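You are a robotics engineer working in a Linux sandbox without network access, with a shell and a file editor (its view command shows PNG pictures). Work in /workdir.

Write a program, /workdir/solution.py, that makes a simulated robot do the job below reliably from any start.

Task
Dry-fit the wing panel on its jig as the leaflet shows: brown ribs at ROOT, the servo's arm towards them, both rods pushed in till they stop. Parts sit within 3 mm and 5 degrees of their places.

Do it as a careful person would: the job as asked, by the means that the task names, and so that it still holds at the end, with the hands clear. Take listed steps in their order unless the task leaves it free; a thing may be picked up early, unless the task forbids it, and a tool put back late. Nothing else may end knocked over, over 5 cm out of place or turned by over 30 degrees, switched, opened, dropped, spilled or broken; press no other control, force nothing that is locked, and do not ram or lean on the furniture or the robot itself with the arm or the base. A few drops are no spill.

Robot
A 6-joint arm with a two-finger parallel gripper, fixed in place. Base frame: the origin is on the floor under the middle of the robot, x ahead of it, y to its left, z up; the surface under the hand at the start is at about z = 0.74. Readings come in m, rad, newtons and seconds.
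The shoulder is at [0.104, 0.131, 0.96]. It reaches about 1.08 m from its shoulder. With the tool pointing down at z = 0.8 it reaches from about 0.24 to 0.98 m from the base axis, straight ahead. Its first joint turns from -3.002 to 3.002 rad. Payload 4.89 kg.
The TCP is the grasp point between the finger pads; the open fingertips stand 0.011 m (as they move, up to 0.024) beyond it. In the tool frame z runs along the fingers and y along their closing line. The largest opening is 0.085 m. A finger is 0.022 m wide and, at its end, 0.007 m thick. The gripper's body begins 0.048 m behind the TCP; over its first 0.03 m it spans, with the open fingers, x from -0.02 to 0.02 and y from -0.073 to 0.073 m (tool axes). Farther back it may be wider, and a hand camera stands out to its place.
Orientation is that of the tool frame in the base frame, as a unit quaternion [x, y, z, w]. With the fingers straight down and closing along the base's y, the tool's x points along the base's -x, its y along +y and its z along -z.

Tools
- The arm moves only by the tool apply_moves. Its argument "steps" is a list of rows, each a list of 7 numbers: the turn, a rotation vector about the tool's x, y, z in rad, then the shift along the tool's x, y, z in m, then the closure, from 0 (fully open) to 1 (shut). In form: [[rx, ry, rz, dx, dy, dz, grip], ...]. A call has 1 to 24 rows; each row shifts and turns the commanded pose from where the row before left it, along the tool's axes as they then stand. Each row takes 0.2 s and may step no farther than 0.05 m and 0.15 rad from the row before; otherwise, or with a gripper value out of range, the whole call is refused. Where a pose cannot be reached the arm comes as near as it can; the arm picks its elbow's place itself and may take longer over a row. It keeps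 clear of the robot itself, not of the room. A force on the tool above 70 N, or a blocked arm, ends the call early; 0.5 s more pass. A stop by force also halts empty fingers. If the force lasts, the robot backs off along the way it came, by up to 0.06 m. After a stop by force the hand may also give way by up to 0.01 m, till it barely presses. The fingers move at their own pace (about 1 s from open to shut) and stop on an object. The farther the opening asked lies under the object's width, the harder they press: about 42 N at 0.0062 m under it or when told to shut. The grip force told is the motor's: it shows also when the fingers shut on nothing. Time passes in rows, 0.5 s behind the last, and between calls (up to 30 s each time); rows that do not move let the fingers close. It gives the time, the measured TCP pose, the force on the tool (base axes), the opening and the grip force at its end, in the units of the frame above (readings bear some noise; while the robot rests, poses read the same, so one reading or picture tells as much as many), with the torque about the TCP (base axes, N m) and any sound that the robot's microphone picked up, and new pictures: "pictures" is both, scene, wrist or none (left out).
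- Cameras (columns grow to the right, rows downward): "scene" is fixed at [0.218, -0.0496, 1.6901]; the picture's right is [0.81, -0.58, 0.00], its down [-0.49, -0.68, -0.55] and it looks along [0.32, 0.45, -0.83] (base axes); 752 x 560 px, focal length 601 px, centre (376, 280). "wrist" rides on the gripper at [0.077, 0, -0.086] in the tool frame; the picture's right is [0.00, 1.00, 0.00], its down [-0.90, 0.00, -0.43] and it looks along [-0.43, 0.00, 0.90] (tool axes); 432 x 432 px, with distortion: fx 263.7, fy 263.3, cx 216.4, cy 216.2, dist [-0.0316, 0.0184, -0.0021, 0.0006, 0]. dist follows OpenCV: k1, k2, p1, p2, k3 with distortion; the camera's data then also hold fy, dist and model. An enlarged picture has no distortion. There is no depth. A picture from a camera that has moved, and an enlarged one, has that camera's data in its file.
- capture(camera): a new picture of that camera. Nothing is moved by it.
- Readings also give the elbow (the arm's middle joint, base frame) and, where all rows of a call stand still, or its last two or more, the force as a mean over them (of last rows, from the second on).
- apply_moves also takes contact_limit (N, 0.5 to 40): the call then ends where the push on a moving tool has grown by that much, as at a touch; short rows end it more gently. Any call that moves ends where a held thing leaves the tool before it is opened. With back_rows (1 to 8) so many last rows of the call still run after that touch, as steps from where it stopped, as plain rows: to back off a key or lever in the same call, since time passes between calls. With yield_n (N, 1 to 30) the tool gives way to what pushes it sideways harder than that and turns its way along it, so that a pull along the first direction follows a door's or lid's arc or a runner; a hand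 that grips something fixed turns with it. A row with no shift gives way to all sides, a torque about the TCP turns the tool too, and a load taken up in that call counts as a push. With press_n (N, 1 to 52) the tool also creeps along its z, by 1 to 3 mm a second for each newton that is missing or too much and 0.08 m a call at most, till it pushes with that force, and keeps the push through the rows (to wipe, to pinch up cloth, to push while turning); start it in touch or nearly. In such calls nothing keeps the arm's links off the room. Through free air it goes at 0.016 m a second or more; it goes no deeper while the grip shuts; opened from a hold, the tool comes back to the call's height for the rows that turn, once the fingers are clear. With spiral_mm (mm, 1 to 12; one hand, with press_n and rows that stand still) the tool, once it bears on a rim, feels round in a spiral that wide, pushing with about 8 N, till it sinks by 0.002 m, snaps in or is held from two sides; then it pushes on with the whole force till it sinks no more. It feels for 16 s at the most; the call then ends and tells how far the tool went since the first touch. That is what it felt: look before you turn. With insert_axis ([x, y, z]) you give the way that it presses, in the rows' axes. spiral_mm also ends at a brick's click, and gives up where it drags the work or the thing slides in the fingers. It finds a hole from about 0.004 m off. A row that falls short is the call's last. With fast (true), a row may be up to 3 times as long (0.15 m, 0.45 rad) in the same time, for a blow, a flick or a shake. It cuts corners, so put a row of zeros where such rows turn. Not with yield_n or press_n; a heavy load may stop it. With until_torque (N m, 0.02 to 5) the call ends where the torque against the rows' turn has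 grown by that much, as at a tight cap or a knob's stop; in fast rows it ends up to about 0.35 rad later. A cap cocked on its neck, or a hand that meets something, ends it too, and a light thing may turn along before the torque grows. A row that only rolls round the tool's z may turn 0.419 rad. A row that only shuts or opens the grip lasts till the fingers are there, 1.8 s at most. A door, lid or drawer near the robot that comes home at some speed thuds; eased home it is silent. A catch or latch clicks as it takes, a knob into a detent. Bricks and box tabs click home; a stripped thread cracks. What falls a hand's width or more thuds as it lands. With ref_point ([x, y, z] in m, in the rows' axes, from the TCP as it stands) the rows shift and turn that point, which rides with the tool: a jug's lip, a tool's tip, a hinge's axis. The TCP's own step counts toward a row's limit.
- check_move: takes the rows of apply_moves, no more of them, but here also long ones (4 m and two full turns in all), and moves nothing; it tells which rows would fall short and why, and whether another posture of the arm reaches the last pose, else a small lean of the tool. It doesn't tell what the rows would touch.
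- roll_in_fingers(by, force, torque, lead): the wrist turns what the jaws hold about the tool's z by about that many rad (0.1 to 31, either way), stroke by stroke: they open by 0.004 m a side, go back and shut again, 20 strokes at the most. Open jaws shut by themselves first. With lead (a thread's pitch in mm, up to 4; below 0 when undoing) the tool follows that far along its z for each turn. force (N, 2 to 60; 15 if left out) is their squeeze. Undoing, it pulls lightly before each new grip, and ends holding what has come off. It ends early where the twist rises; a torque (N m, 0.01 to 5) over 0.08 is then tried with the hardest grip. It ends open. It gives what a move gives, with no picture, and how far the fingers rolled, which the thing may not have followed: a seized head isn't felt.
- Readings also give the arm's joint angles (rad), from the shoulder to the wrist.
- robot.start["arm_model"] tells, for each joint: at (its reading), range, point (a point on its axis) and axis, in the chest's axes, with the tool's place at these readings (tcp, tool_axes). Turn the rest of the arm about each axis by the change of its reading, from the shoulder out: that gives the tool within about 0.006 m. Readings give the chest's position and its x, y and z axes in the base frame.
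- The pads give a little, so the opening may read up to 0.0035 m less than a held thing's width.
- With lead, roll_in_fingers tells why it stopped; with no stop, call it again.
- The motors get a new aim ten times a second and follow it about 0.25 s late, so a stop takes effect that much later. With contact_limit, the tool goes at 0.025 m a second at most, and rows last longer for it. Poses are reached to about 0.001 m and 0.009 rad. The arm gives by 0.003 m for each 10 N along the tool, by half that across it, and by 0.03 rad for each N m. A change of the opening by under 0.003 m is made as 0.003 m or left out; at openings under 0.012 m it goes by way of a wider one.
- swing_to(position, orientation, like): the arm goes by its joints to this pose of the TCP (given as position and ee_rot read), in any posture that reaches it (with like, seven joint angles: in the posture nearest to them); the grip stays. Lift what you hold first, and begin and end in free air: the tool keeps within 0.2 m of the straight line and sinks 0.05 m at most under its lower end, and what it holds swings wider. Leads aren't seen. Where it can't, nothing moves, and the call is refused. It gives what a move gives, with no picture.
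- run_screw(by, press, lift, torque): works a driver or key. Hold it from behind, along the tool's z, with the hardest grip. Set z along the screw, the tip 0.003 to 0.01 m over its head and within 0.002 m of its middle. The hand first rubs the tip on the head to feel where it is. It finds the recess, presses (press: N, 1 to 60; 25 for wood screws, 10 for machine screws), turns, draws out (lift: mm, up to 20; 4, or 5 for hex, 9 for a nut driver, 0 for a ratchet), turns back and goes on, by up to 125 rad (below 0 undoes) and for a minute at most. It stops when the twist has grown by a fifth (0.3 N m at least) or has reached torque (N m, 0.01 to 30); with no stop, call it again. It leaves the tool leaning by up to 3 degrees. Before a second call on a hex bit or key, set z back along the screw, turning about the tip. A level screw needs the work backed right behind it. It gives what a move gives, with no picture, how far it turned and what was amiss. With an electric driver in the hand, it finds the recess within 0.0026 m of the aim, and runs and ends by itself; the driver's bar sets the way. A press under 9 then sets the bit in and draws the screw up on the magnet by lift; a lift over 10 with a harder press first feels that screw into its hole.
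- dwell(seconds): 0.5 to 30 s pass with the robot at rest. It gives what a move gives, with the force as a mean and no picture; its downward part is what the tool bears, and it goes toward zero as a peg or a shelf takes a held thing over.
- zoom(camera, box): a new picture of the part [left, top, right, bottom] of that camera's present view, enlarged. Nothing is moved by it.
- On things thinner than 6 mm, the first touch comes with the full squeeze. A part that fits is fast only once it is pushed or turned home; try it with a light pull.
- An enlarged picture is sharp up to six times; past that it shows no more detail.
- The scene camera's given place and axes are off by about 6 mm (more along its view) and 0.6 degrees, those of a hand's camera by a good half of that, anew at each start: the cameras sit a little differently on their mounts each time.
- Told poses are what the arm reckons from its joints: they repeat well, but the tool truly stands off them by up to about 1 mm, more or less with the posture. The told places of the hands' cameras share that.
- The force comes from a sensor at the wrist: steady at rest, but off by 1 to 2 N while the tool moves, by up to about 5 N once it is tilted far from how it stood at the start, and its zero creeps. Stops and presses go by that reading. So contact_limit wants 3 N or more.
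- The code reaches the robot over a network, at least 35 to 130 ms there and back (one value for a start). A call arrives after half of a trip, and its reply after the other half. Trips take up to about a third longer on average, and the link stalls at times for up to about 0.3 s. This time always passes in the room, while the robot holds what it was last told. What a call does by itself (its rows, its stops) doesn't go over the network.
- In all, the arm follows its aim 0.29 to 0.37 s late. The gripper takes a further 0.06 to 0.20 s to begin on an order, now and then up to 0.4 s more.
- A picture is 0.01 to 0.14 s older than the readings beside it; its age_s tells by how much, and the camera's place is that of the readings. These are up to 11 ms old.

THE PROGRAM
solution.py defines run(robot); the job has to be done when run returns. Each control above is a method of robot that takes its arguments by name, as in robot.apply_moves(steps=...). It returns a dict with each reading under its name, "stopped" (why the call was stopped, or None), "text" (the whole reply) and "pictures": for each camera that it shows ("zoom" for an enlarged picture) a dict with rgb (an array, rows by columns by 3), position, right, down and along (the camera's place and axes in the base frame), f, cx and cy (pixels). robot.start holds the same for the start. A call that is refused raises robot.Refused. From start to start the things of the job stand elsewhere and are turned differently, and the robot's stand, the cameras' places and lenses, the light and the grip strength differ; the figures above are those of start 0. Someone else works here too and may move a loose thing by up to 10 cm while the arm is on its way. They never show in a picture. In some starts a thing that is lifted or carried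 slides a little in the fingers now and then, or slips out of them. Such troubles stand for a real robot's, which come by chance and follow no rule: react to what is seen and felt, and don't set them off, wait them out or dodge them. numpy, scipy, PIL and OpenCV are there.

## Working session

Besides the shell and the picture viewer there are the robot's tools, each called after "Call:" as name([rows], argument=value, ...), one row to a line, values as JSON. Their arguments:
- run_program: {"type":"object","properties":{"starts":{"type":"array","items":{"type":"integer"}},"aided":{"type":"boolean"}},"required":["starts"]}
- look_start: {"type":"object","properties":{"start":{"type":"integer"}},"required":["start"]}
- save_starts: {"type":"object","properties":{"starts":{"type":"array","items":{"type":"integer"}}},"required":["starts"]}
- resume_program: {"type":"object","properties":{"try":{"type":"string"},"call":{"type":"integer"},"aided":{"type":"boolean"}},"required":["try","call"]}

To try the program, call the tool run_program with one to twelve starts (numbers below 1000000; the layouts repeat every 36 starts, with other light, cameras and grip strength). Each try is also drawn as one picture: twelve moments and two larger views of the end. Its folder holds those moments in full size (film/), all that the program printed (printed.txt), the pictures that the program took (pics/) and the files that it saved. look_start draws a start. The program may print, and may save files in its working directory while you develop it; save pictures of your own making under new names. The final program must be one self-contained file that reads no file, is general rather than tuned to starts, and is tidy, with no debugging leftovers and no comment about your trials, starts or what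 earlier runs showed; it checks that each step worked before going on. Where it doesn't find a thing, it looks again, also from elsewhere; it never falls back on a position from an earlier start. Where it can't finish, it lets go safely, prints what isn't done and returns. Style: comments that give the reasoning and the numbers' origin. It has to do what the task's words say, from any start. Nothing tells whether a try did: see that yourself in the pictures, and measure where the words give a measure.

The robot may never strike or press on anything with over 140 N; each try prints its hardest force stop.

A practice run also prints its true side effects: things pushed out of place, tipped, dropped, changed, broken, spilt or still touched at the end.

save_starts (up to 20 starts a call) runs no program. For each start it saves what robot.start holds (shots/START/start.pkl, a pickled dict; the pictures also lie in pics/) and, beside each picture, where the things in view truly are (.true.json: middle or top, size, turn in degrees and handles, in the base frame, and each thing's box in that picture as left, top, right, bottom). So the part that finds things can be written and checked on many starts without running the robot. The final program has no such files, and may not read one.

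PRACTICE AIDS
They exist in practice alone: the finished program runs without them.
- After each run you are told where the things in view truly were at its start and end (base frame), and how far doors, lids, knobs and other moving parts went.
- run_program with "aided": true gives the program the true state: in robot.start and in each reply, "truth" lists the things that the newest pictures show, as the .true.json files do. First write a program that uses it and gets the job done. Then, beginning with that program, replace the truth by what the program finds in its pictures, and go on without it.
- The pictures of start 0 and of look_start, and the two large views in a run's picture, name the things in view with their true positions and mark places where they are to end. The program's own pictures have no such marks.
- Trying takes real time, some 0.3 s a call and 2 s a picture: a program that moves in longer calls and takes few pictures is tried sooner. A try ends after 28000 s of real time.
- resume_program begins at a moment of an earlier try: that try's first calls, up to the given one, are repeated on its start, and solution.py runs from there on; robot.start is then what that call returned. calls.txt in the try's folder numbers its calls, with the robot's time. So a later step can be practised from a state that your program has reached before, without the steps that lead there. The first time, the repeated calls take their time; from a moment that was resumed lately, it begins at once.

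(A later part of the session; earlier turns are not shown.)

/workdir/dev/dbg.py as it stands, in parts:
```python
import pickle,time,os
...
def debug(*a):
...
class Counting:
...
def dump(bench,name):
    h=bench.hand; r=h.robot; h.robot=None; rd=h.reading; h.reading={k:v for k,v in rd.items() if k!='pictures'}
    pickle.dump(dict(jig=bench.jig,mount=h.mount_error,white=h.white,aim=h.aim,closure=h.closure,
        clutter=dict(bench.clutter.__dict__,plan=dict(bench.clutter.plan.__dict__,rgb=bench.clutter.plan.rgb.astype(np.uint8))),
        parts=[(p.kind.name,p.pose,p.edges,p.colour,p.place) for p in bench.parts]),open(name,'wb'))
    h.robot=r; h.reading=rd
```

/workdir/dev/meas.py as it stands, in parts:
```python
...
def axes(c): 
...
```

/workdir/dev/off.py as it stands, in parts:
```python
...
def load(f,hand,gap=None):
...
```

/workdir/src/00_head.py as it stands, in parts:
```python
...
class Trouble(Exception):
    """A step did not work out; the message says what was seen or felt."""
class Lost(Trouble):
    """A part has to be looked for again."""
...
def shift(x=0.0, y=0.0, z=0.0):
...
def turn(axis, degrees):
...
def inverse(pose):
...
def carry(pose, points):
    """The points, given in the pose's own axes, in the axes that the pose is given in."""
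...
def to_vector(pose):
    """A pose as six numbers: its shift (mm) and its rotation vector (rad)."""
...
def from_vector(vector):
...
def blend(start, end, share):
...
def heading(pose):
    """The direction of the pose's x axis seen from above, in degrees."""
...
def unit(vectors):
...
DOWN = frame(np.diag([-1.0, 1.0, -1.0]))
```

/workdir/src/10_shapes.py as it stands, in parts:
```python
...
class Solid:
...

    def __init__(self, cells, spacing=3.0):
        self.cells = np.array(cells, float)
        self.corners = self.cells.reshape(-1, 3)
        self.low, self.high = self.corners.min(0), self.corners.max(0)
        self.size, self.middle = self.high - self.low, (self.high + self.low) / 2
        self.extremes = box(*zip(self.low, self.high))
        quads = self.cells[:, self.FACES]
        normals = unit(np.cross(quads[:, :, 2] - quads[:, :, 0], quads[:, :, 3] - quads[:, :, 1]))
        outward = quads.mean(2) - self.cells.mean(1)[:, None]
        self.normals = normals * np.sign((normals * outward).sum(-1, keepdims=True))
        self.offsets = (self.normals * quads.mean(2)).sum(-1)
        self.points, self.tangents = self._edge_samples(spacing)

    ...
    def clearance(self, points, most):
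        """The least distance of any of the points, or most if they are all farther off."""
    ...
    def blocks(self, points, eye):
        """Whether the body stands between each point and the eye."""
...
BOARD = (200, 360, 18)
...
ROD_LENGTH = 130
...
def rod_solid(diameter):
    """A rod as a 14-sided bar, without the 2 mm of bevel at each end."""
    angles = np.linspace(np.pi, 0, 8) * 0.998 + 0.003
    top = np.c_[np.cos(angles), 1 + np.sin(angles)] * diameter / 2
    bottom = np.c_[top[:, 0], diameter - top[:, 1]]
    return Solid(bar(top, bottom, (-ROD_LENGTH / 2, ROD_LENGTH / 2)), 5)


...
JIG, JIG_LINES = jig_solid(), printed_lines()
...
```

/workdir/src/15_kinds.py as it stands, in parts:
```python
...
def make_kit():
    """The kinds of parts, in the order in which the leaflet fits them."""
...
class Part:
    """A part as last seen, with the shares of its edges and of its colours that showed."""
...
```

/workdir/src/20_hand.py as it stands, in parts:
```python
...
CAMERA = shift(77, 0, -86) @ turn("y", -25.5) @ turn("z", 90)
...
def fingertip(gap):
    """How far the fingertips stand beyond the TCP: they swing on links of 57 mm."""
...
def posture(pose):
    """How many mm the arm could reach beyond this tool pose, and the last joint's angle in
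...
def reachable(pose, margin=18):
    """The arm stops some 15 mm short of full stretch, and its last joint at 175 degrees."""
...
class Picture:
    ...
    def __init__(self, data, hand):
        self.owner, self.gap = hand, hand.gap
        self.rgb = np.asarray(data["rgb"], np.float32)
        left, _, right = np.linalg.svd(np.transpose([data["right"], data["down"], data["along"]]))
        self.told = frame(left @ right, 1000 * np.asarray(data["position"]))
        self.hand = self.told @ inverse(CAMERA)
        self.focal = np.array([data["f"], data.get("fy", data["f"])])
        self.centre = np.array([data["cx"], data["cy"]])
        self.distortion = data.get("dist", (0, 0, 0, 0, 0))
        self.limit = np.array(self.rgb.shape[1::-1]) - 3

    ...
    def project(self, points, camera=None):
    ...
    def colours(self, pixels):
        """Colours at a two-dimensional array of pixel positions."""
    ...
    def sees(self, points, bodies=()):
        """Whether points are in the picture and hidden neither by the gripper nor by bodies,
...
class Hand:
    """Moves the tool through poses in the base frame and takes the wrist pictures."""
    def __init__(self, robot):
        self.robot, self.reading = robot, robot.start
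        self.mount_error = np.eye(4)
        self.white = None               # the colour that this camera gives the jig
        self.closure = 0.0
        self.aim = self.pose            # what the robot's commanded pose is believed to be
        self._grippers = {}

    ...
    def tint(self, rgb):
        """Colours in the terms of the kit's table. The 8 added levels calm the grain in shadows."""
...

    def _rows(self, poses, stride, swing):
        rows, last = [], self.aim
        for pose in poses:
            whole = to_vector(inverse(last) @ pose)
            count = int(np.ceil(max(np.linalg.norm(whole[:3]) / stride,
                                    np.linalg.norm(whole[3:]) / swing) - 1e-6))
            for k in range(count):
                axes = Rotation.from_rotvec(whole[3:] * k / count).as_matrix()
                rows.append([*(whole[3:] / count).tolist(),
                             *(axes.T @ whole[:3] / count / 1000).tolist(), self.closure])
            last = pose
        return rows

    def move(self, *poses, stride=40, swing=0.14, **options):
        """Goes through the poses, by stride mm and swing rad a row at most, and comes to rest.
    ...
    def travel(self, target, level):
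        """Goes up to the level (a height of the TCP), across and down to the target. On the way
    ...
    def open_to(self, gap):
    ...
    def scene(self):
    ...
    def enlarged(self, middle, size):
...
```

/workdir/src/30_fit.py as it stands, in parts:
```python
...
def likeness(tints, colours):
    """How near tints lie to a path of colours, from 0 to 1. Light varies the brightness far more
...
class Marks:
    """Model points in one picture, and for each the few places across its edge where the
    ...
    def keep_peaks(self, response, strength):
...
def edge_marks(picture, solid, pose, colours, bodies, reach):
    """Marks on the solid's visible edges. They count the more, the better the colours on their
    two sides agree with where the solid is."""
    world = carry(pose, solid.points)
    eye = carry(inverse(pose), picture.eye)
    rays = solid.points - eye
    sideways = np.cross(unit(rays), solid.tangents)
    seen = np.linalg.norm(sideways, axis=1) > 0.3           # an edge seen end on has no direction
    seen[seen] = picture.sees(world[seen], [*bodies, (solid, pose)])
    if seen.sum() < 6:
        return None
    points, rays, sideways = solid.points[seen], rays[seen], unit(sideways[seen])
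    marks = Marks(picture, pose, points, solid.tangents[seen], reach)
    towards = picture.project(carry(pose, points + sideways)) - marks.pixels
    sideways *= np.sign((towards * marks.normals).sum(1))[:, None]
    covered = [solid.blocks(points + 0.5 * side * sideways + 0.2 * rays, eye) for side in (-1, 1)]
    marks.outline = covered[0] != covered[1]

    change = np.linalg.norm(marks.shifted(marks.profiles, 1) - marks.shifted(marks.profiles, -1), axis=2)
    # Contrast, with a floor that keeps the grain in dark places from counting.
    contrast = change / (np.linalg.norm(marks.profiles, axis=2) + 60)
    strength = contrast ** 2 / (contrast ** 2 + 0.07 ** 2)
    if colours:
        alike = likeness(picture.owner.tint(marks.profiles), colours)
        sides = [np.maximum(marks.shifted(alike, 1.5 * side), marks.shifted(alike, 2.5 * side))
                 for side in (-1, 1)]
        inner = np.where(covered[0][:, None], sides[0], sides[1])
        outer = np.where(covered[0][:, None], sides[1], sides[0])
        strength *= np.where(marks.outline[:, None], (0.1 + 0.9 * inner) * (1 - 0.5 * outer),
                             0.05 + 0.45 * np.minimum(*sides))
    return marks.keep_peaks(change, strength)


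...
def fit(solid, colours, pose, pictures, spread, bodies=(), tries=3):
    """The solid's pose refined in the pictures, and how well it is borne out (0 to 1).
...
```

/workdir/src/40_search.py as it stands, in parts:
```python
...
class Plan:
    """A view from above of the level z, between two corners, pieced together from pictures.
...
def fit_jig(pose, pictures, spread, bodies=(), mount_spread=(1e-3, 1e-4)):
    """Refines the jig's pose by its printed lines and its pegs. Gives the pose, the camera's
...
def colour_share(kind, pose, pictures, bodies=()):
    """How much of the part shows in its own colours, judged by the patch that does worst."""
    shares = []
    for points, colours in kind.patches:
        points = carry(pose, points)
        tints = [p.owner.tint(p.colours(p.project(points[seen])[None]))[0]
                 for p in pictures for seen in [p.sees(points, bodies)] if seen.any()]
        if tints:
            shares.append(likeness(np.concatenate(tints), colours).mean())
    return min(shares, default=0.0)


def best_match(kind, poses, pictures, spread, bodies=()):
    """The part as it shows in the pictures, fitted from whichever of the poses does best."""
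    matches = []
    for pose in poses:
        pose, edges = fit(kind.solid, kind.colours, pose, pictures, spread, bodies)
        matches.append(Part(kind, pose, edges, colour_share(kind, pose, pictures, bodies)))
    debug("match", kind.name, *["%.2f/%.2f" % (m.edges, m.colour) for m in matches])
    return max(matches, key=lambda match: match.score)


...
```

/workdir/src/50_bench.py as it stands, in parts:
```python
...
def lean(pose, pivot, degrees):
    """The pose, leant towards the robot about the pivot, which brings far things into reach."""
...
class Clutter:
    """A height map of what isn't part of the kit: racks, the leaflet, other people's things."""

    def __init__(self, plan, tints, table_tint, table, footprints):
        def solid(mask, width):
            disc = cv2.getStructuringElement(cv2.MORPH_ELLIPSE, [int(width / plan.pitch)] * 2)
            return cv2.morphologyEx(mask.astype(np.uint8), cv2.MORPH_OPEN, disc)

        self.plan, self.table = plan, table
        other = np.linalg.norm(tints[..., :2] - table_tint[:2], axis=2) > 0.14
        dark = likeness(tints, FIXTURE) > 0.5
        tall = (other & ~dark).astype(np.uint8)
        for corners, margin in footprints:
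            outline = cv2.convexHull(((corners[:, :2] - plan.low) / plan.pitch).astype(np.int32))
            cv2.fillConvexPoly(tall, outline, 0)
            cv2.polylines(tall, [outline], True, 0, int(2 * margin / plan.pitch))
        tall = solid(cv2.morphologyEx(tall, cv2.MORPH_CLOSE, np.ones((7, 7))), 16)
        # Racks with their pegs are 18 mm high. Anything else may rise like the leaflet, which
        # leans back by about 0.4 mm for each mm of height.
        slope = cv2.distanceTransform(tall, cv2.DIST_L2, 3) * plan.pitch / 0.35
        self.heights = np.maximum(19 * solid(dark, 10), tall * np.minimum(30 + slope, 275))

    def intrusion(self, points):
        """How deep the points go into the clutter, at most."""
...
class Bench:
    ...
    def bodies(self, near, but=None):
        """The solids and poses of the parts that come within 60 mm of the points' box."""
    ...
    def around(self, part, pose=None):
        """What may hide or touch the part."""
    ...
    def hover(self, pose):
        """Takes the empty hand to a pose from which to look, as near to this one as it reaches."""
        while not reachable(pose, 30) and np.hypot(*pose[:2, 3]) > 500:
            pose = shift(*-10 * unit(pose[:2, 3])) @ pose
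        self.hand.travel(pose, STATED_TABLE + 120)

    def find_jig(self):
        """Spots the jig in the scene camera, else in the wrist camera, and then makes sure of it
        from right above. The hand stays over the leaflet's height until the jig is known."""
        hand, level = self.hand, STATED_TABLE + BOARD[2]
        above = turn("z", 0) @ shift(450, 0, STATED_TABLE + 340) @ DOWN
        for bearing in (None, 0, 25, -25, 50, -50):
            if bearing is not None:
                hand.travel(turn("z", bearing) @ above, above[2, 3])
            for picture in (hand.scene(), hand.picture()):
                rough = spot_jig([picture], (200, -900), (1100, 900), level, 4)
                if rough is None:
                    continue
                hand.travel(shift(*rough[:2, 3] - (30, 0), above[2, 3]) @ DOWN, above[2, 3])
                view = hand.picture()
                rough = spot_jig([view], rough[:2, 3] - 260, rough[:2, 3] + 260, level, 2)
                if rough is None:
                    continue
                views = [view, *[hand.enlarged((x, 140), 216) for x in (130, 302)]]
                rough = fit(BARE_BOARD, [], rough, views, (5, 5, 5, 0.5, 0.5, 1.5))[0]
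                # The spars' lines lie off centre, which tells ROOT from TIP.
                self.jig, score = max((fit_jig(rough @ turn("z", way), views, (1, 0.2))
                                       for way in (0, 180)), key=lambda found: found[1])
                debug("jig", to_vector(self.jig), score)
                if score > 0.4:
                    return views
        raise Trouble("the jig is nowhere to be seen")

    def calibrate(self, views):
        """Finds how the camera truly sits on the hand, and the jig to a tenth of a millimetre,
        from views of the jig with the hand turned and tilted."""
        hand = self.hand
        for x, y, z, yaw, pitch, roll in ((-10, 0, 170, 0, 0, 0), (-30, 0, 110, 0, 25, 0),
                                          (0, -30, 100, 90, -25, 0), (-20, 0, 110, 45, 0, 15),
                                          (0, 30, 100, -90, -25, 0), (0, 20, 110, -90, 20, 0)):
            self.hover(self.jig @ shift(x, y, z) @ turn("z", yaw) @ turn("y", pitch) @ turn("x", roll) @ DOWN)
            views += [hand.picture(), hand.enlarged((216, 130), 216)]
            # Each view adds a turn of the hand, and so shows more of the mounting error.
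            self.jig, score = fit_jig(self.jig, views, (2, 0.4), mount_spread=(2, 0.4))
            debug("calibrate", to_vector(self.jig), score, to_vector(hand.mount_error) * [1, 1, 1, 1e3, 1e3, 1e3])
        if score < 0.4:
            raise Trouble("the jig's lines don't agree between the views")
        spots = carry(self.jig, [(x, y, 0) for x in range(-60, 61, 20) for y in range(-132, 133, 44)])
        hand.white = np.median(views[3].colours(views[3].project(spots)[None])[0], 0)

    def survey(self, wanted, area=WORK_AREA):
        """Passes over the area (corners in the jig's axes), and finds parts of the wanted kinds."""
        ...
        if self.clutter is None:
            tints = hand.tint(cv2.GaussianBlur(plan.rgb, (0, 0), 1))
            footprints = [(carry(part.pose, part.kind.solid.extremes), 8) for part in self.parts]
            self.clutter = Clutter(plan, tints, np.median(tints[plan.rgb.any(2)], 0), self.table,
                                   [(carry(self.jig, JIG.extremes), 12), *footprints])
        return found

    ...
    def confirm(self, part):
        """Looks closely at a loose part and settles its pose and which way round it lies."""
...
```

View /tmp/m1.png

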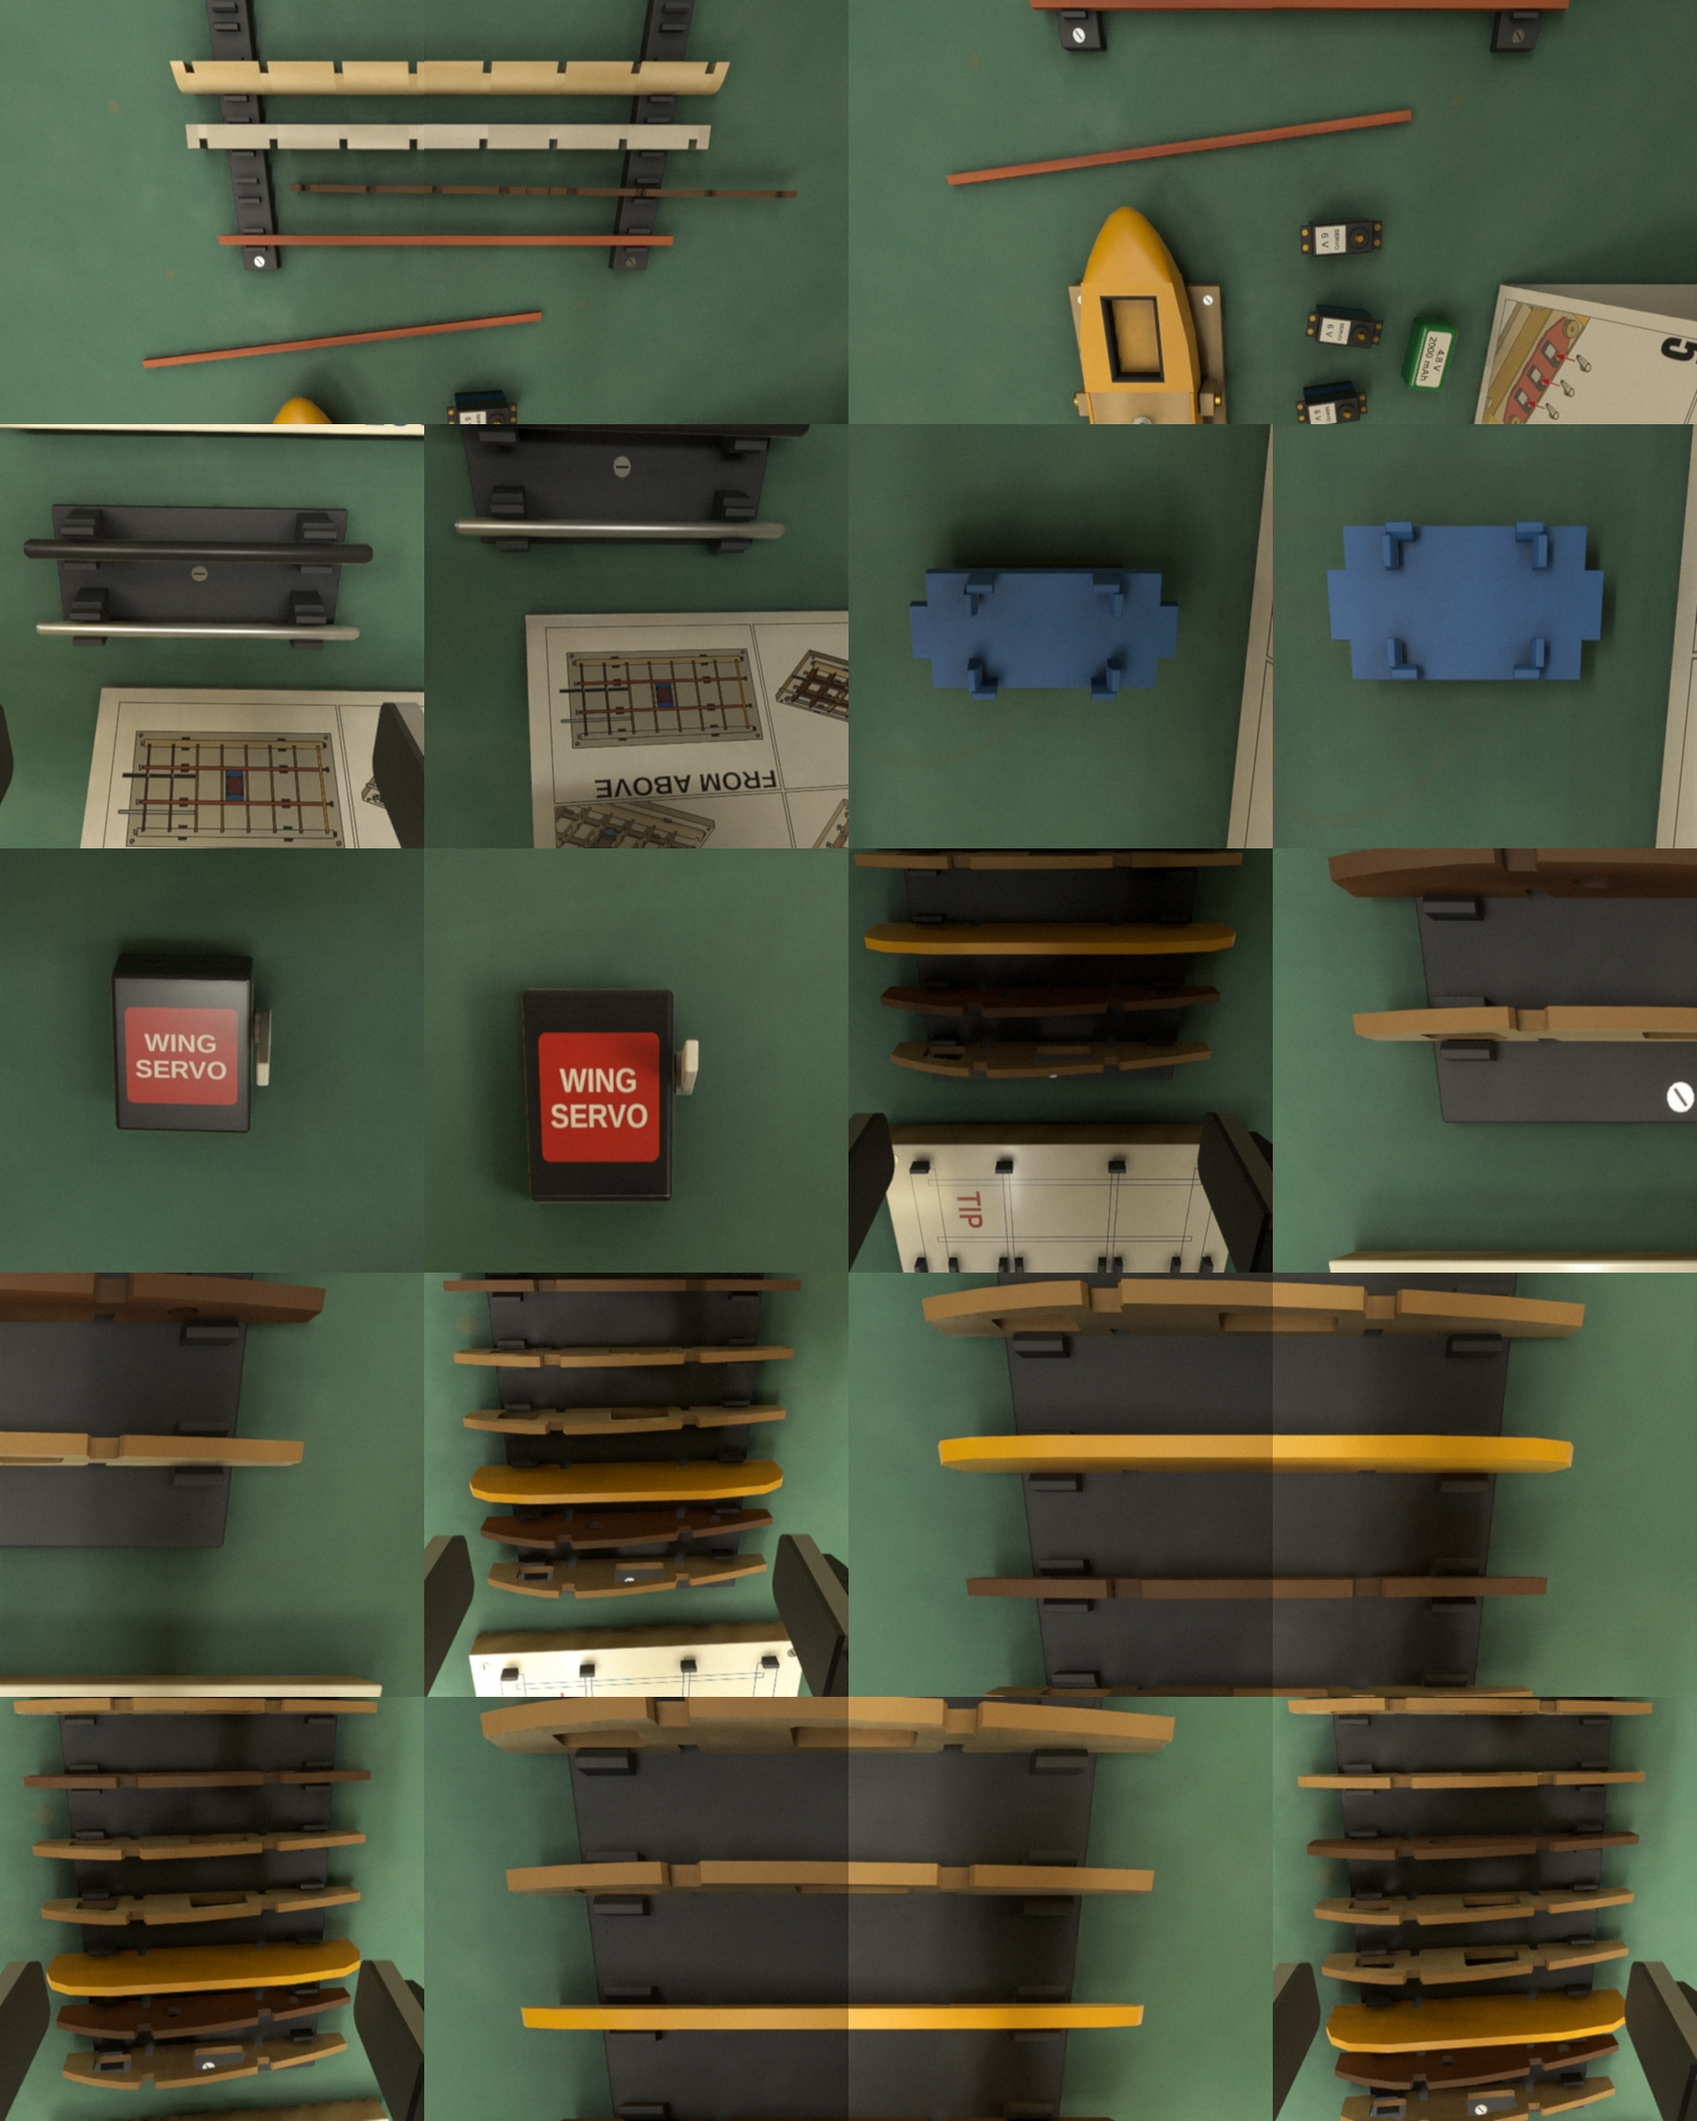

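```bash
cd /workdir && python3 - <<'E'
def edit(f,*pairs):
    s=open(f).read()
    for a,b in pairs:
        assert a in s,(f,a)
        s=s.replace(a,b)
    open(f,'w').write(s)
edit('src/20_hand.py',
('''        self.rgb = np.asarray(data["rgb"], np.float32)
''','''        self.rgb = hand.evenly_exposed(np.asarray(data["rgb"], np.float32))
'''),
('''        self.white = None               # the colour that this camera gives the jig
''','''        self.white = None               # the colour that this camera gives the jig
        self.table_tint = None
'''),
('''    def _rows(self''','''    def evenly_exposed(self, rgb):
        """Each picture sets its own exposure; this undoes that by the table's brightness."""
        if self.table_tint is None:
            return rgb
        tints = self.tint(cv2.resize(rgb, (54, 54), interpolation=cv2.INTER_AREA)) - self.table_tint
        table = np.linalg.norm(tints[..., :2], axis=2) < 0.08
        return rgb / np.float32(np.exp(np.median(tints[table, 2]))) if table.mean() > 0.1 else rgb

    def _rows(self'''))
edit('src/50_bench.py',
("def __init__(self, plan, tints, table_tint, table, footprints):","def __init__(self, plan, hand, table, footprints):"),
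('''        other = np.linalg.norm(tints[..., :2] - table_tint[:2], axis=2) > 0.14
''','''        tints = hand.tint(cv2.GaussianBlur(plan.rgb, (0, 0), 1))
        other = (np.linalg.norm((tints - hand.table_tint)[..., :2], axis=2) > 0.14) & plan.rgb.any(2)
'''),
('''tall * np.minimum(30 + slope, 275))
''','''tall * np.minimum(30 + slope, 275))
        self.heights[[0, -1]] = 275     # nothing is known of what stands left and right of the map
'''),
('''        while not reachable(pose, 30) and np.hypot(*pose[:2, 3]) > 500:
''','''        for _ in range(5):
            if not reachable(pose, 30):
                pose = lean(pose, (pose @ CAMERA)[:3, 3], 5)
        while not reachable(pose, 30) and np.hypot(*pose[:2, 3]) > 500:
'''),
('''        above = turn("z", 0) @ shift(450''','''        above = shift(450'''),
('''        for x, y, z, yaw, pitch, roll in ((-10, 0, 170, 0, 0, 0), (-30, 0, 110, 0, 25, 0),
                                          (0, -30, 100, 90, -25, 0), (-20, 0, 110, 45, 0, 15),
                                          (0, 30, 100, -90, -25, 0), (0, 20, 110, -90, 20, 0)):
            self.hover(self.jig @ shift(x, y, z) @ turn("z", yaw) @ turn("y", pitch) @ turn("x", roll) @ DOWN)
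            views += [hand.picture(), hand.enlarged((216, 130), 216)]
            # Each view adds a turn of the hand, and so shows more of the mounting error.
''','''        # The turns grow by degrees, so that the error never shows as a jump from one printed
        # line to the next, which is only 3.7 mm away.
        for x, y, z, yaw, pitch in ((-10, 0, 170, 0, 0), (-10, 0, 130, 12, 10), (-10, 0, 110, 35, 22),
                                    (0, -20, 100, 90, 0), (0, -40, 100, 90, -25), (-20, 0, 100, -20, -20),
                                    (0, 30, 100, -90, -20), (0, 0, 110, -90, 20)):
            self.hover(self.jig @ shift(x, y, z) @ turn("z", yaw) @ turn("y", pitch) @ DOWN)
            views += [hand.picture(), hand.enlarged((216, 130), 216)]
'''),
('''        hand.white = np.median(views[3].colours(views[3].project(spots)[None])[0], 0)
''','''        # The first view shows the jig together with the table round it.
        ring = carry(self.jig, [(x, y, -BOARD[2]) for x in (-180, -150, -120, 125) for y in range(-160, 161, 20)])
        hand.white, table = [np.median(views[0].colours(views[0].project(points)[None])[0], 0)
                             for points in (spots, ring[views[0].sees(ring)])]
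        hand.table_tint = hand.tint(table)
'''),
('''            tints = hand.tint(cv2.GaussianBlur(plan.rgb, (0, 0), 1))
            footprints = [(carry(part.pose, part.kind.solid.extremes), 8) for part in self.parts]
            self.clutter = Clutter(plan, tints, np.median(tints[plan.rgb.any(2)], 0), self.table,
                                   [(carry(self.jig, JIG.extremes), 12), *footprints])
''','''            footprints = [(carry(part.pose, part.kind.solid.extremes), 8) for part in self.parts]
            self.clutter = Clutter(plan, hand, self.table, [(carry(self.jig, JIG.extremes), 12), *footprints])
'''))
edit('src/40_search.py',
('''    shares = []
    for points''','''    shares, seen_tints = [], []
    for points'''),
('''            shares.append(likeness(np.concatenate(tints), colours).mean())
    return min(shares, default=0.0)
''','''            shares.append(likeness(np.concatenate(tints), colours).mean())
            seen_tints += tints
    if not shares:
        return 0.0
    if kind.name.endswith("rib"):
        # In shade a pale rib is as dark as a brown one, but it stays yellower: this mix of the
        # two hues is about 0 for pale wood and 0.15 for brown wood in any light.
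        redness = np.median(np.concatenate(seen_tints) @ (1, 0.55, 0))
        debug("redness", redness, np.median(np.concatenate(seen_tints), 0))
        if (redness > 0.075) != (kind.name == "brown rib"):
            return 0.5 * min(shares)
    return min(shares)
'''))
edit('src/30_fit.py',
('''    marks.outline = covered[0] != covered[1]
''','''    marks.outline = covered[0] != covered[1]
'''),
('''    return marks.keep_peaks(change, strength)
''','''    return marks.keep_peaks(change, strength)
'''),
('''    if seen.sum() < 6:
        return None
    points, rays, sideways = solid.points[seen], rays[seen], unit(sideways[seen])
    marks = Marks(picture, pose, points, solid.tangents[seen], reach)
    towards = picture.project(carry(pose, points + sideways)) - marks.pixels
    sideways *= np.sign((towards * marks.normals).sum(1))[:, None]
    covered = [solid.blocks(points + 0.5 * side * sideways + 0.2 * rays, eye) for side in (-1, 1)]
    marks.outline = covered[0] != covered[1]
''','''    points, tangents, sideways = solid.points[seen], solid.tangents[seen], unit(sideways[seen])
    # An edge is part of the outline if the solid lies on just one side of it.
    step = 0.2 if solid.smooth else 0.5
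    covered = np.array([solid.blocks(points + side * step * sideways + 0.2 * rays[seen], eye)
                        for side in (-1, 1)])
    used = covered[0] != covered[1] if solid.smooth else np.ones(len(points), bool)
    if used.sum() < 6:
        return None
    marks = Marks(picture, pose, points[used], tangents[used], reach)
    towards = picture.project(carry(pose, (points + sideways)[used])) - marks.pixels
    covered = np.where((towards * marks.normals).sum(1) > 0, covered[:, used], covered[::-1, used])
    marks.outline = covered[0] != covered[1]
'''))
edit('src/10_shapes.py',
('''    def __init__(self, cells, spacing=3.0):
''','''    def __init__(self, cells, spacing=3.0, smooth=False):
        self.smooth = smooth            # its facets stand for a round surface
'''),
("(-ROD_LENGTH / 2, ROD_LENGTH / 2)), 5)","(-ROD_LENGTH / 2, ROD_LENGTH / 2)), 3, smooth=True)"),
('"""A rod as a 14-sided bar, without the 2 mm of bevel at each end."""','"""A rod as a bar of 14 sides."""'))
E
cat > src/60_grip.py <<'E'
# ---------------------------------------------------------------------------------------------
# Choosing a grip
# ---------------------------------------------------------------------------------------------

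def roll_of(pose):
    """The quarter turn about its length, in degrees, on which a part lies."""
    return 90 * round(np.degrees(np.arctan2(pose[2, 1], pose[2, 2])) / 90)


def levelled(part):
    """The part's pose without the small tilts that are only the scatter of a fit."""
    along, solid = part.pose[:3, 0], part.kind.solid
    slope = np.degrees(np.arcsin(along[2])) if abs(along[2]) * solid.size[0] > 4 else 0
    return (shift(*part.middle) @ turn("z", heading(part.pose)) @ turn("y", -slope)
            @ turn("x", roll_of(part.pose)) @ shift(*-solid.middle))


@dataclass
class Grip:
    tool: np.ndarray                # the tool's pose in the part's axes while it holds it
    approach: np.ndarray            # the same before the fingers close, when it may lean sideways
    width: float
    cost: float
    opening: float = None
    goal: np.ndarray = None

    @property
    def release(self):
        """The opening that lets the part go. Under 12 mm the fingers would open wider first."""
        return max(self.width + 5, 13)


def grips_on(part):
    """Every way to hold the part from above as it lies, the more natural the cheaper."""
    kind, roll = part.kind, roll_of(part.pose)
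    upright = turn("x", -roll)
    points = carry(inverse(upright), kind.solid.points)
    for station in kind.stations:
        between = points[np.abs(points[:, 0] - station) < 11]
        (_, left, bottom), (_, right, top) = between.min(0), between.max(0)
        depths = kind.depths if roll == 0 else (top - bottom - 0.8,)
        for (rank, depth), flip, pitch, side in itertools.product(
                enumerate(depths), (0, 180), (0, -12, 12, -25, 25, -35, 35, -42, 42), (0, -5, 5, -9, 9)):
            tips = upright @ shift(station, (left + right) / 2, top - depth)
            tool = turn("y", pitch) @ turn("z", flip) @ DOWN @ shift(z=-fingertip(right - left))
            # A camera that leans down towards the part's end sees little of it.
            low_camera = (pitch < 0) == (flip == 0)
            cost = abs(station) / 25 + rank + abs(pitch) / (6 if low_camera else 10) + abs(side) / 2
            yield Grip(tips @ tool, tips @ turn("x", side) @ tool, right - left, cost)


def crowding(bench, part, pose, gap):
    """A cost for the gripper at this pose: infinite if it would touch the table, the jig or a
    part, and growing as it comes near them or goes into the clutter."""
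    gripper = bench.hand.gripper(gap)
    points, back = carry(pose, gripper.points), inverse(pose)
    if points[:, 2].min() < bench.table + 0.2:
        return np.inf
    room = 3.0
    for solid, place in [(JIG, bench.jig), *bench.bodies(points[points[:, 2] < bench.table + 70], but=part)]:
        room = min(solid.clearance(carry(inverse(place), points), room),
                   gripper.clearance(carry(back @ place, solid.points), room))
        if room < 0.4:
            return np.inf
    return 1.5 * (3 - room) + 0.4 * bench.clutter.intrusion(points)


def choose_grip(bench, part, goals):
    """The cheapest grip that is clear and in reach both where the part lies and at one of the
    goals (poses of the part; none means anywhere). None if there is no such grip."""
    lying, best = levelled(part), None
    for grip in sorted(grips_on(part), key=lambda grip: grip.cost):
        if best and grip.cost >= best.cost:
            break
        pose = lying @ grip.approach
        if not (reachable(pose) and reachable(shift(z=50) @ pose)):
            continue
        grip.cost += abs(posture(pose)[1]) / 200
        cost, grip.opening = min((crowding(bench, part, pose, gap) + (grip.width + 12 - gap) / 4, gap)
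                                 for gap in (grip.width + 12, grip.release))
        if np.isfinite(cost) and goals:
            costs = [crowding(bench, part, goal @ grip.tool, grip.release) + abs(posture(goal @ grip.tool)[1]) / 200
                     if reachable(shift(z=70) @ goal @ grip.tool) else np.inf for goal in goals]
            cost, grip.goal = cost + min(costs), goals[np.argmin(costs)]
        grip.cost += cost
        if grip.cost < (best.cost if best else np.inf):
            best = grip
    return best


E
cat > src/70_job.py <<'E'
# ---------------------------------------------------------------------------------------------
# The job
# ---------------------------------------------------------------------------------------------

class Job:
    def __init__(self, robot):
        self.hand = Hand(robot)
        self.bench = Bench(self.hand)
        self.kit = make_kit()
        self.part = self.grip = None    # what the hand holds, and how
        self.held = None                # that part's pose in the tool's axes, as last seen

    # Taking and carrying ---------------------------------------------------------------------

    def carrying_level(self):
        """The TCP's height at which the held part passes 20 mm over the highest one on the jig."""
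        low = carry(self.hand.aim @ self.held, self.part.kind.solid.extremes)[:, 2].min()
        return self.bench.table + 78 + self.hand.aim[2, 3] - low

    def take(self, part, grip):
        hand, bench, kind = self.hand, self.bench, part.kind
        hand.open_to(grip.opening)
        # A last look from just above, in case someone has moved it meanwhile.
        hand.travel(shift(z=45) @ levelled(part) @ grip.approach, bench.table + 110)
        match = best_match(kind, [part.pose], [hand.picture()], (0.5, 0.7, 0.4, 1, 0.2, 0.3), bench.around(part))
        debug("hover", to_vector(inverse(part.pose) @ match.pose) * [1, 1, 1, 57, 57, 57])
        if not match.sure:
            raise Lost(part, "has been moved")
        part.pose = match.pose
        pose = levelled(part) @ grip.approach
        clear = pose[2, 3] - carry(part.pose, kind.solid.extremes)[:, 2].max() - fingertip(grip.opening) - 10
        stop = hand.move(shift(z=min(-clear, 45)) @ pose, stride=5, contact_limit=5)
        stop = stop or hand.move(pose, stride=1.5, contact_limit=4)
        if stop and hand.pose[2, 3] > pose[2, 3] + 1.5:
            hand.move(shift(z=45) @ pose)
            raise Lost(part, "could not be reached: the fingers met something")
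        if stop:
            hand.move(shift(z=1) @ hand.aim)
        picture = hand.picture()
        hand.open_to(0)
        debug("grip", stop, hand.gap, grip.width, hand.reading["grip_force"], hand.force, (picture.hand - pose)[:3, 3])
        # The pads centre the part and square it up; its length, height and slope stay as they were.
        off = to_vector(inverse(levelled(part)) @ picture.hand @ inverse(grip.approach))
        self.part, self.grip = part, grip
        self.held = inverse(from_vector(off * (1, 0, 1, 0, 1, 0)) @ grip.tool)
        self.check_hold()
        if hand.move(shift(z=12) @ hand.aim, stride=3, contact_limit=12):
            raise Lost(part, "is stuck")

    def check_hold(self):
        """The pads give by up to 3.5 mm, but shut fingers read under 1 mm."""
        if not max(self.grip.width - 4, 1) < self.hand.gap < self.grip.width + 2:
            raise Lost(self.part, "is not between the fingers")

    def carry_to(self, pose):
        """Takes the held part to the pose. It is turned over the jig's middle, where its ends
        swing clear of the leaflet."""
        hand, level = self.hand, self.carrying_level()
        target = pose @ inverse(self.held)
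        try:
            if abs(posture(target)[1] - posture(hand.aim)[1]) > 45:
                middle = carry(hand.aim @ self.held, self.part.kind.solid.middle)
                turning = shift(*(self.bench.jig[:2, 3] - middle[:2]), level - hand.aim[2, 3]) @ hand.aim
                if reachable(turning):
                    hand.travel(turning, level)
            hand.travel(target, level)
        finally:
            self.check_hold()

    def sight(self):
        """Measures how the part sits in the fingers. Gives the picture."""
        hand, part, kind = self.hand, self.part, self.part.kind
        self.check_hold()
        picture = hand.picture()
        pose = picture.hand @ self.held
        match = best_match(kind, [pose], [picture], (0.6, 0.2, 0.3, 0.3, 0.3, 0.2))
        debug("held", to_vector(inverse(pose) @ match.pose) * [1, 1, 1, 57, 57, 57])
        part.pose, self.held = match.pose, inverse(picture.hand) @ match.pose
        return picture

    def error(self, goal):
        """The held part's offset from the goal (a pose in the jig's axes), as a move in the base
        frame that would undo it, and the farthest that one of its corners is off, along the jig's axes."""
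        picture, bench, solid = self.sight(), self.bench, self.part.kind.solid
        jig, score = fit_jig(bench.jig, [picture], (0.25, 0.04), bench.bodies(carry(bench.jig, JIG.extremes)))
        misses = carry(inverse(jig) @ self.part.pose, solid.extremes) - carry(goal, solid.extremes)
        debug("jig here", to_vector(inverse(bench.jig) @ jig) * [1, 1, 1, 57, 57, 57], score, "miss", misses.mean(0), np.abs(misses).max(0))
        return jig @ goal @ inverse(self.part.pose), np.abs(misses).max(0)

    def line_up(self, goal, leeway, retreat):
        """Brings the held part to within leeway of the goal. The arm drops moves under 1 mm, so
        each correction is made by going away (by retreat) and coming back."""
        hand = self.hand
        for attempt in range(7):
            correction, miss = self.error(goal)
            if (miss < np.multiply(leeway, 1 + attempt / 6)).all():
                return
            target = blend(hand.aim, correction @ hand.aim, 1 if attempt == 0 else 0.7)
            hand.move(retreat @ target @ turn("z", 1.5), target, stride=6)

    # Fitting ---------------------------------------------------------------------------------

    def set_down(self, place):
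        """Lowers the held part into its place. Where it lands on a rim, it is lifted and tried
        again a little to one side."""
        hand, bench, kind = self.hand, self.bench, self.part.kind
        over = shift(z=kind.entry + 2.5) @ place
        self.carry_to(bench.jig @ over)
        for x, y in ((0, 0), (0, 0), (0, 0.5), (0, -0.5), (0.5, 0), (-0.5, 0), (0, 0)):
            self.line_up(shift(x, y) @ over, (0.3, 0.3, 1.5), shift(z=6))
            start = hand.aim
            stop = hand.move(shift(z=-kind.entry - 4.5) @ start, stride=1, contact_limit=4)
            correction, miss = self.error(place)
            debug("down", stop and stop[:40], hand.force, hand.reading["wrist_torque"])
            if miss[2] < 1.5:
                return
            hand.move(start, stride=5)
        raise Trouble(f"the {kind.name} will not go into its place")

    def let_go(self):
        hand = self.hand
        hand.open_to(self.grip.release)
        self.part = self.grip = self.held = None
        hand.move(shift(z=40) @ hand.aim, stride=8)

    def push_in_rod(self, place):
        """Threads the held rod through the brown ribs as far as the fingers can follow, then
        pushes its tail with the shut fingers until it stops."""
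        hand, bench, part = self.hand, self.bench, self.part
        forward = bench.jig[:3, 1]
        before = shift(y=-96) @ place
        self.carry_to(bench.jig @ before)
        for x, z in ((0, 0), (0, 1.2), (0, -1.2), (1, 0), (-1, 0), (0, 2.5), (0, -2.5)):
            self.line_up(shift(x, 0, z) @ before, (0.4, 1.5, 0.6), shift(*-6 * forward))
            start = hand.aim
            stop = hand.move(shift(*(96 - ROD_LEFT) * forward) @ start, stride=1.5, contact_limit=6)
            debug("thread", stop and stop[:40], hand.force, (hand.pose - start)[:3, 3])
            if (hand.pose - start)[:3, 3] @ forward > 96 - ROD_LEFT - 8:
                break
            hand.move(start, stride=5)
        else:
            raise Trouble(f"the {part.kind.name} will not go through the holes")
        self.sight()
        tool = hand.aim
        self.let_go()
        hand.open_to(0)
        behind = shift(*-60 * forward, ) @ tool
        hand.travel(behind, tool[2, 3] + 30)
        stop = hand.move(shift(*(7 + ROD_LEFT + 12) * forward) @ behind, stride=1, contact_limit=5)
        debug("push", stop and stop[:40], hand.force, carry(inverse(bench.jig), hand.pose[:3, 3]))
        hand.move(shift(*-10 * forward) @ hand.aim, shift(*-10 * forward + (0, 0, 40)) @ hand.aim, stride=10)

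    def fit_one(self, kind, place):
        bench, rod = self.bench, kind.name.endswith("rod")
        loose = [part for part in bench.parts if part.kind is kind and part.place is None]
        part = min(loose, key=lambda part: np.linalg.norm(part.middle - bench.jig[:3, 3]) + 1000 * (roll_of(part.pose) != 0))
        bench.confirm(part)
        places = [place, place @ turn("z", 180)] if kind.symmetric else [place]
        goals = [bench.jig @ shift(y=-ROD_LEFT * rod) @ way for way in places]
        grip = choose_grip(bench, part, goals) if roll_of(part.pose) == 0 else None
        if grip is None:
            raise Trouble(f"the {kind.name} can't be gripped")
        place = places[[goal is grip.goal for goal in goals].index(True)]
        debug("plan", to_vector(grip.approach @ inverse(DOWN)) * [1, 1, 1, 57, 57, 57], grip.cost, grip.opening)
        self.take(part, grip)
        if rod:
            self.push_in_rod(place)
        else:
            self.set_down(place)
            self.let_go()
        part.pose, part.place = bench.jig @ place, place


ROD_LEFT = 27


E
cat > dev/t_run.py <<'E'
def restore(job,name):
    d=pickle.load(open(name,'rb')); b=job.bench; h=job.hand; K={k.name:k for k in job.kit}
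    b.jig=d['jig']; h.mount_error=d['mount']; h.white=d['white']; h.table_tint=d['tt']; h.aim=d['aim']; h.closure=d['closure']
    b.clutter=Clutter.__new__(Clutter); b.clutter.__dict__=d['clutter']; p=Plan.__new__(Plan); p.__dict__=d['clutter']['plan']; b.clutter.plan=p
    b.parts=[Part(K[a[0]],*a[1:]) for a in d['parts']]
def run(robot):
    robot=Counting(robot); t0=time.time(); job=Job(robot); b=job.bench
    if robot.start['time_s']>0: restore(job,open('/workdir/dev/resume.txt').read().strip())
    else:
        b.calibrate(b.find_jig()); b.survey([k for k in job.kit for _ in k.places])
        cv2.imwrite('plan.png',np.hstack([b.clutter.plan.rgb[...,::-1],np.dstack([np.clip(b.clutter.heights*2,0,255)]*3)]).astype(np.uint8))
        for p in b.parts: debug('FOUND',p.kind.name,p.middle,heading(p.pose),p.edges,p.colour)
    for kind in job.kit:
        for place in kind.places[sum(p.kind is kind and p.place is not None for p in b.parts):]:
            debug('=====',kind.name,robot.n,time.time()-t0); dump(b,'s%d.pkl'%robot.n)
            try: job.fit_one(kind,place)
            except Trouble as t:
                debug('TROUBLE',t); print(t); job.hand.picture(); job.hand.scene(); return
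E
sed -i "s/white=h.white,/white=h.white,tt=h.table_tint,/" dev/dbg.py
dev/build.sh dev/dbg.py dev/t_run.py
```

```text
(no output)
```

Call:
run_program(starts=[42])

```text
start 42: the program ran to its end; ended at 97 s after 74 calls; force stops 0; side effects: none; picture: runs/013_start42/film.png
truly, at the start (base frame, m): tip plate middle [0.569, 0.672, 0.766], turned -90.0 degrees; pale rib middle [0.569, 0.817, 0.762], turned -90.0 degrees; pale rib middle [0.569, 0.788, 0.762], turned -90.0 degrees; pale rib middle [0.569, 0.73, 0.762], turned -90.0 degrees; pale rib middle [0.569, 0.701, 0.762], turned -90.0 degrees; pale rib middle [0.569, 0.614, 0.762], turned -90.0 degrees; root rib middle [0.569, 0.759, 0.762], turned -90.0 degrees; root rib middle [0.569, 0.643, 0.762], turned -90.0 degrees; slotted spar middle [0.644, 0.172, 0.747], turned 1.0 degrees; slotted spar middle [0.64, 0.129, 0.759], turned -1.0 degrees; leading edge strip middle [0.644, 0.086, 0.76], turned 0.0 degrees; trailing edge strip middle [0.644, 0.055, 0.758], turned 0.0 degrees; top spar middle [0.644, 0.024, 0.755], turned 0.0 degrees; top spar middle [0.799, -0.033, 0.743], turned 2.0 degrees; wing joiner rod middle [0.717, 0.275, 0.764], turned -90.0 degrees; locating rod middle [0.751, 0.275, 0.763], turned -90.0 degrees
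truly, at the end (base frame, m): tip plate middle [0.569, 0.672, 0.766], turned -90.0 degrees; pale rib middle [0.569, 0.614, 0.762], turned -90.0 degrees; root rib middle [0.569, 0.643, 0.762], turned -90.0 degrees; slotted spar middle [0.637, 0.187, 0.742], turned 1.0 degrees; slotted spar middle [0.64, 0.129, 0.759], turned -1.0 degrees; leading edge strip middle [0.644, 0.086, 0.76], turned 0.0 degrees; trailing edge strip middle [0.644, 0.055, 0.758], turned 0.0 degrees; top spar middle [0.644, 0.024, 0.755], turned 0.0 degrees; top spar middle [0.799, -0.033, 0.743], turned 2.0 degrees; wing joiner rod middle [0.717, 0.275, 0.764], turned -90.0 degrees; locating rod middle [0.751, 0.275, 0.763], turned -90.0 degrees; servo mount middle [0.739, 0.45, 0.758], turned -90.0 degrees; wing leaflet middle [0.888, 0.44, 0.873], turned -90.0 degrees; standard servo middle [0.674, -0.135, 0.763], turned -86.0 degrees
the slotted spar is not between the fingers
```

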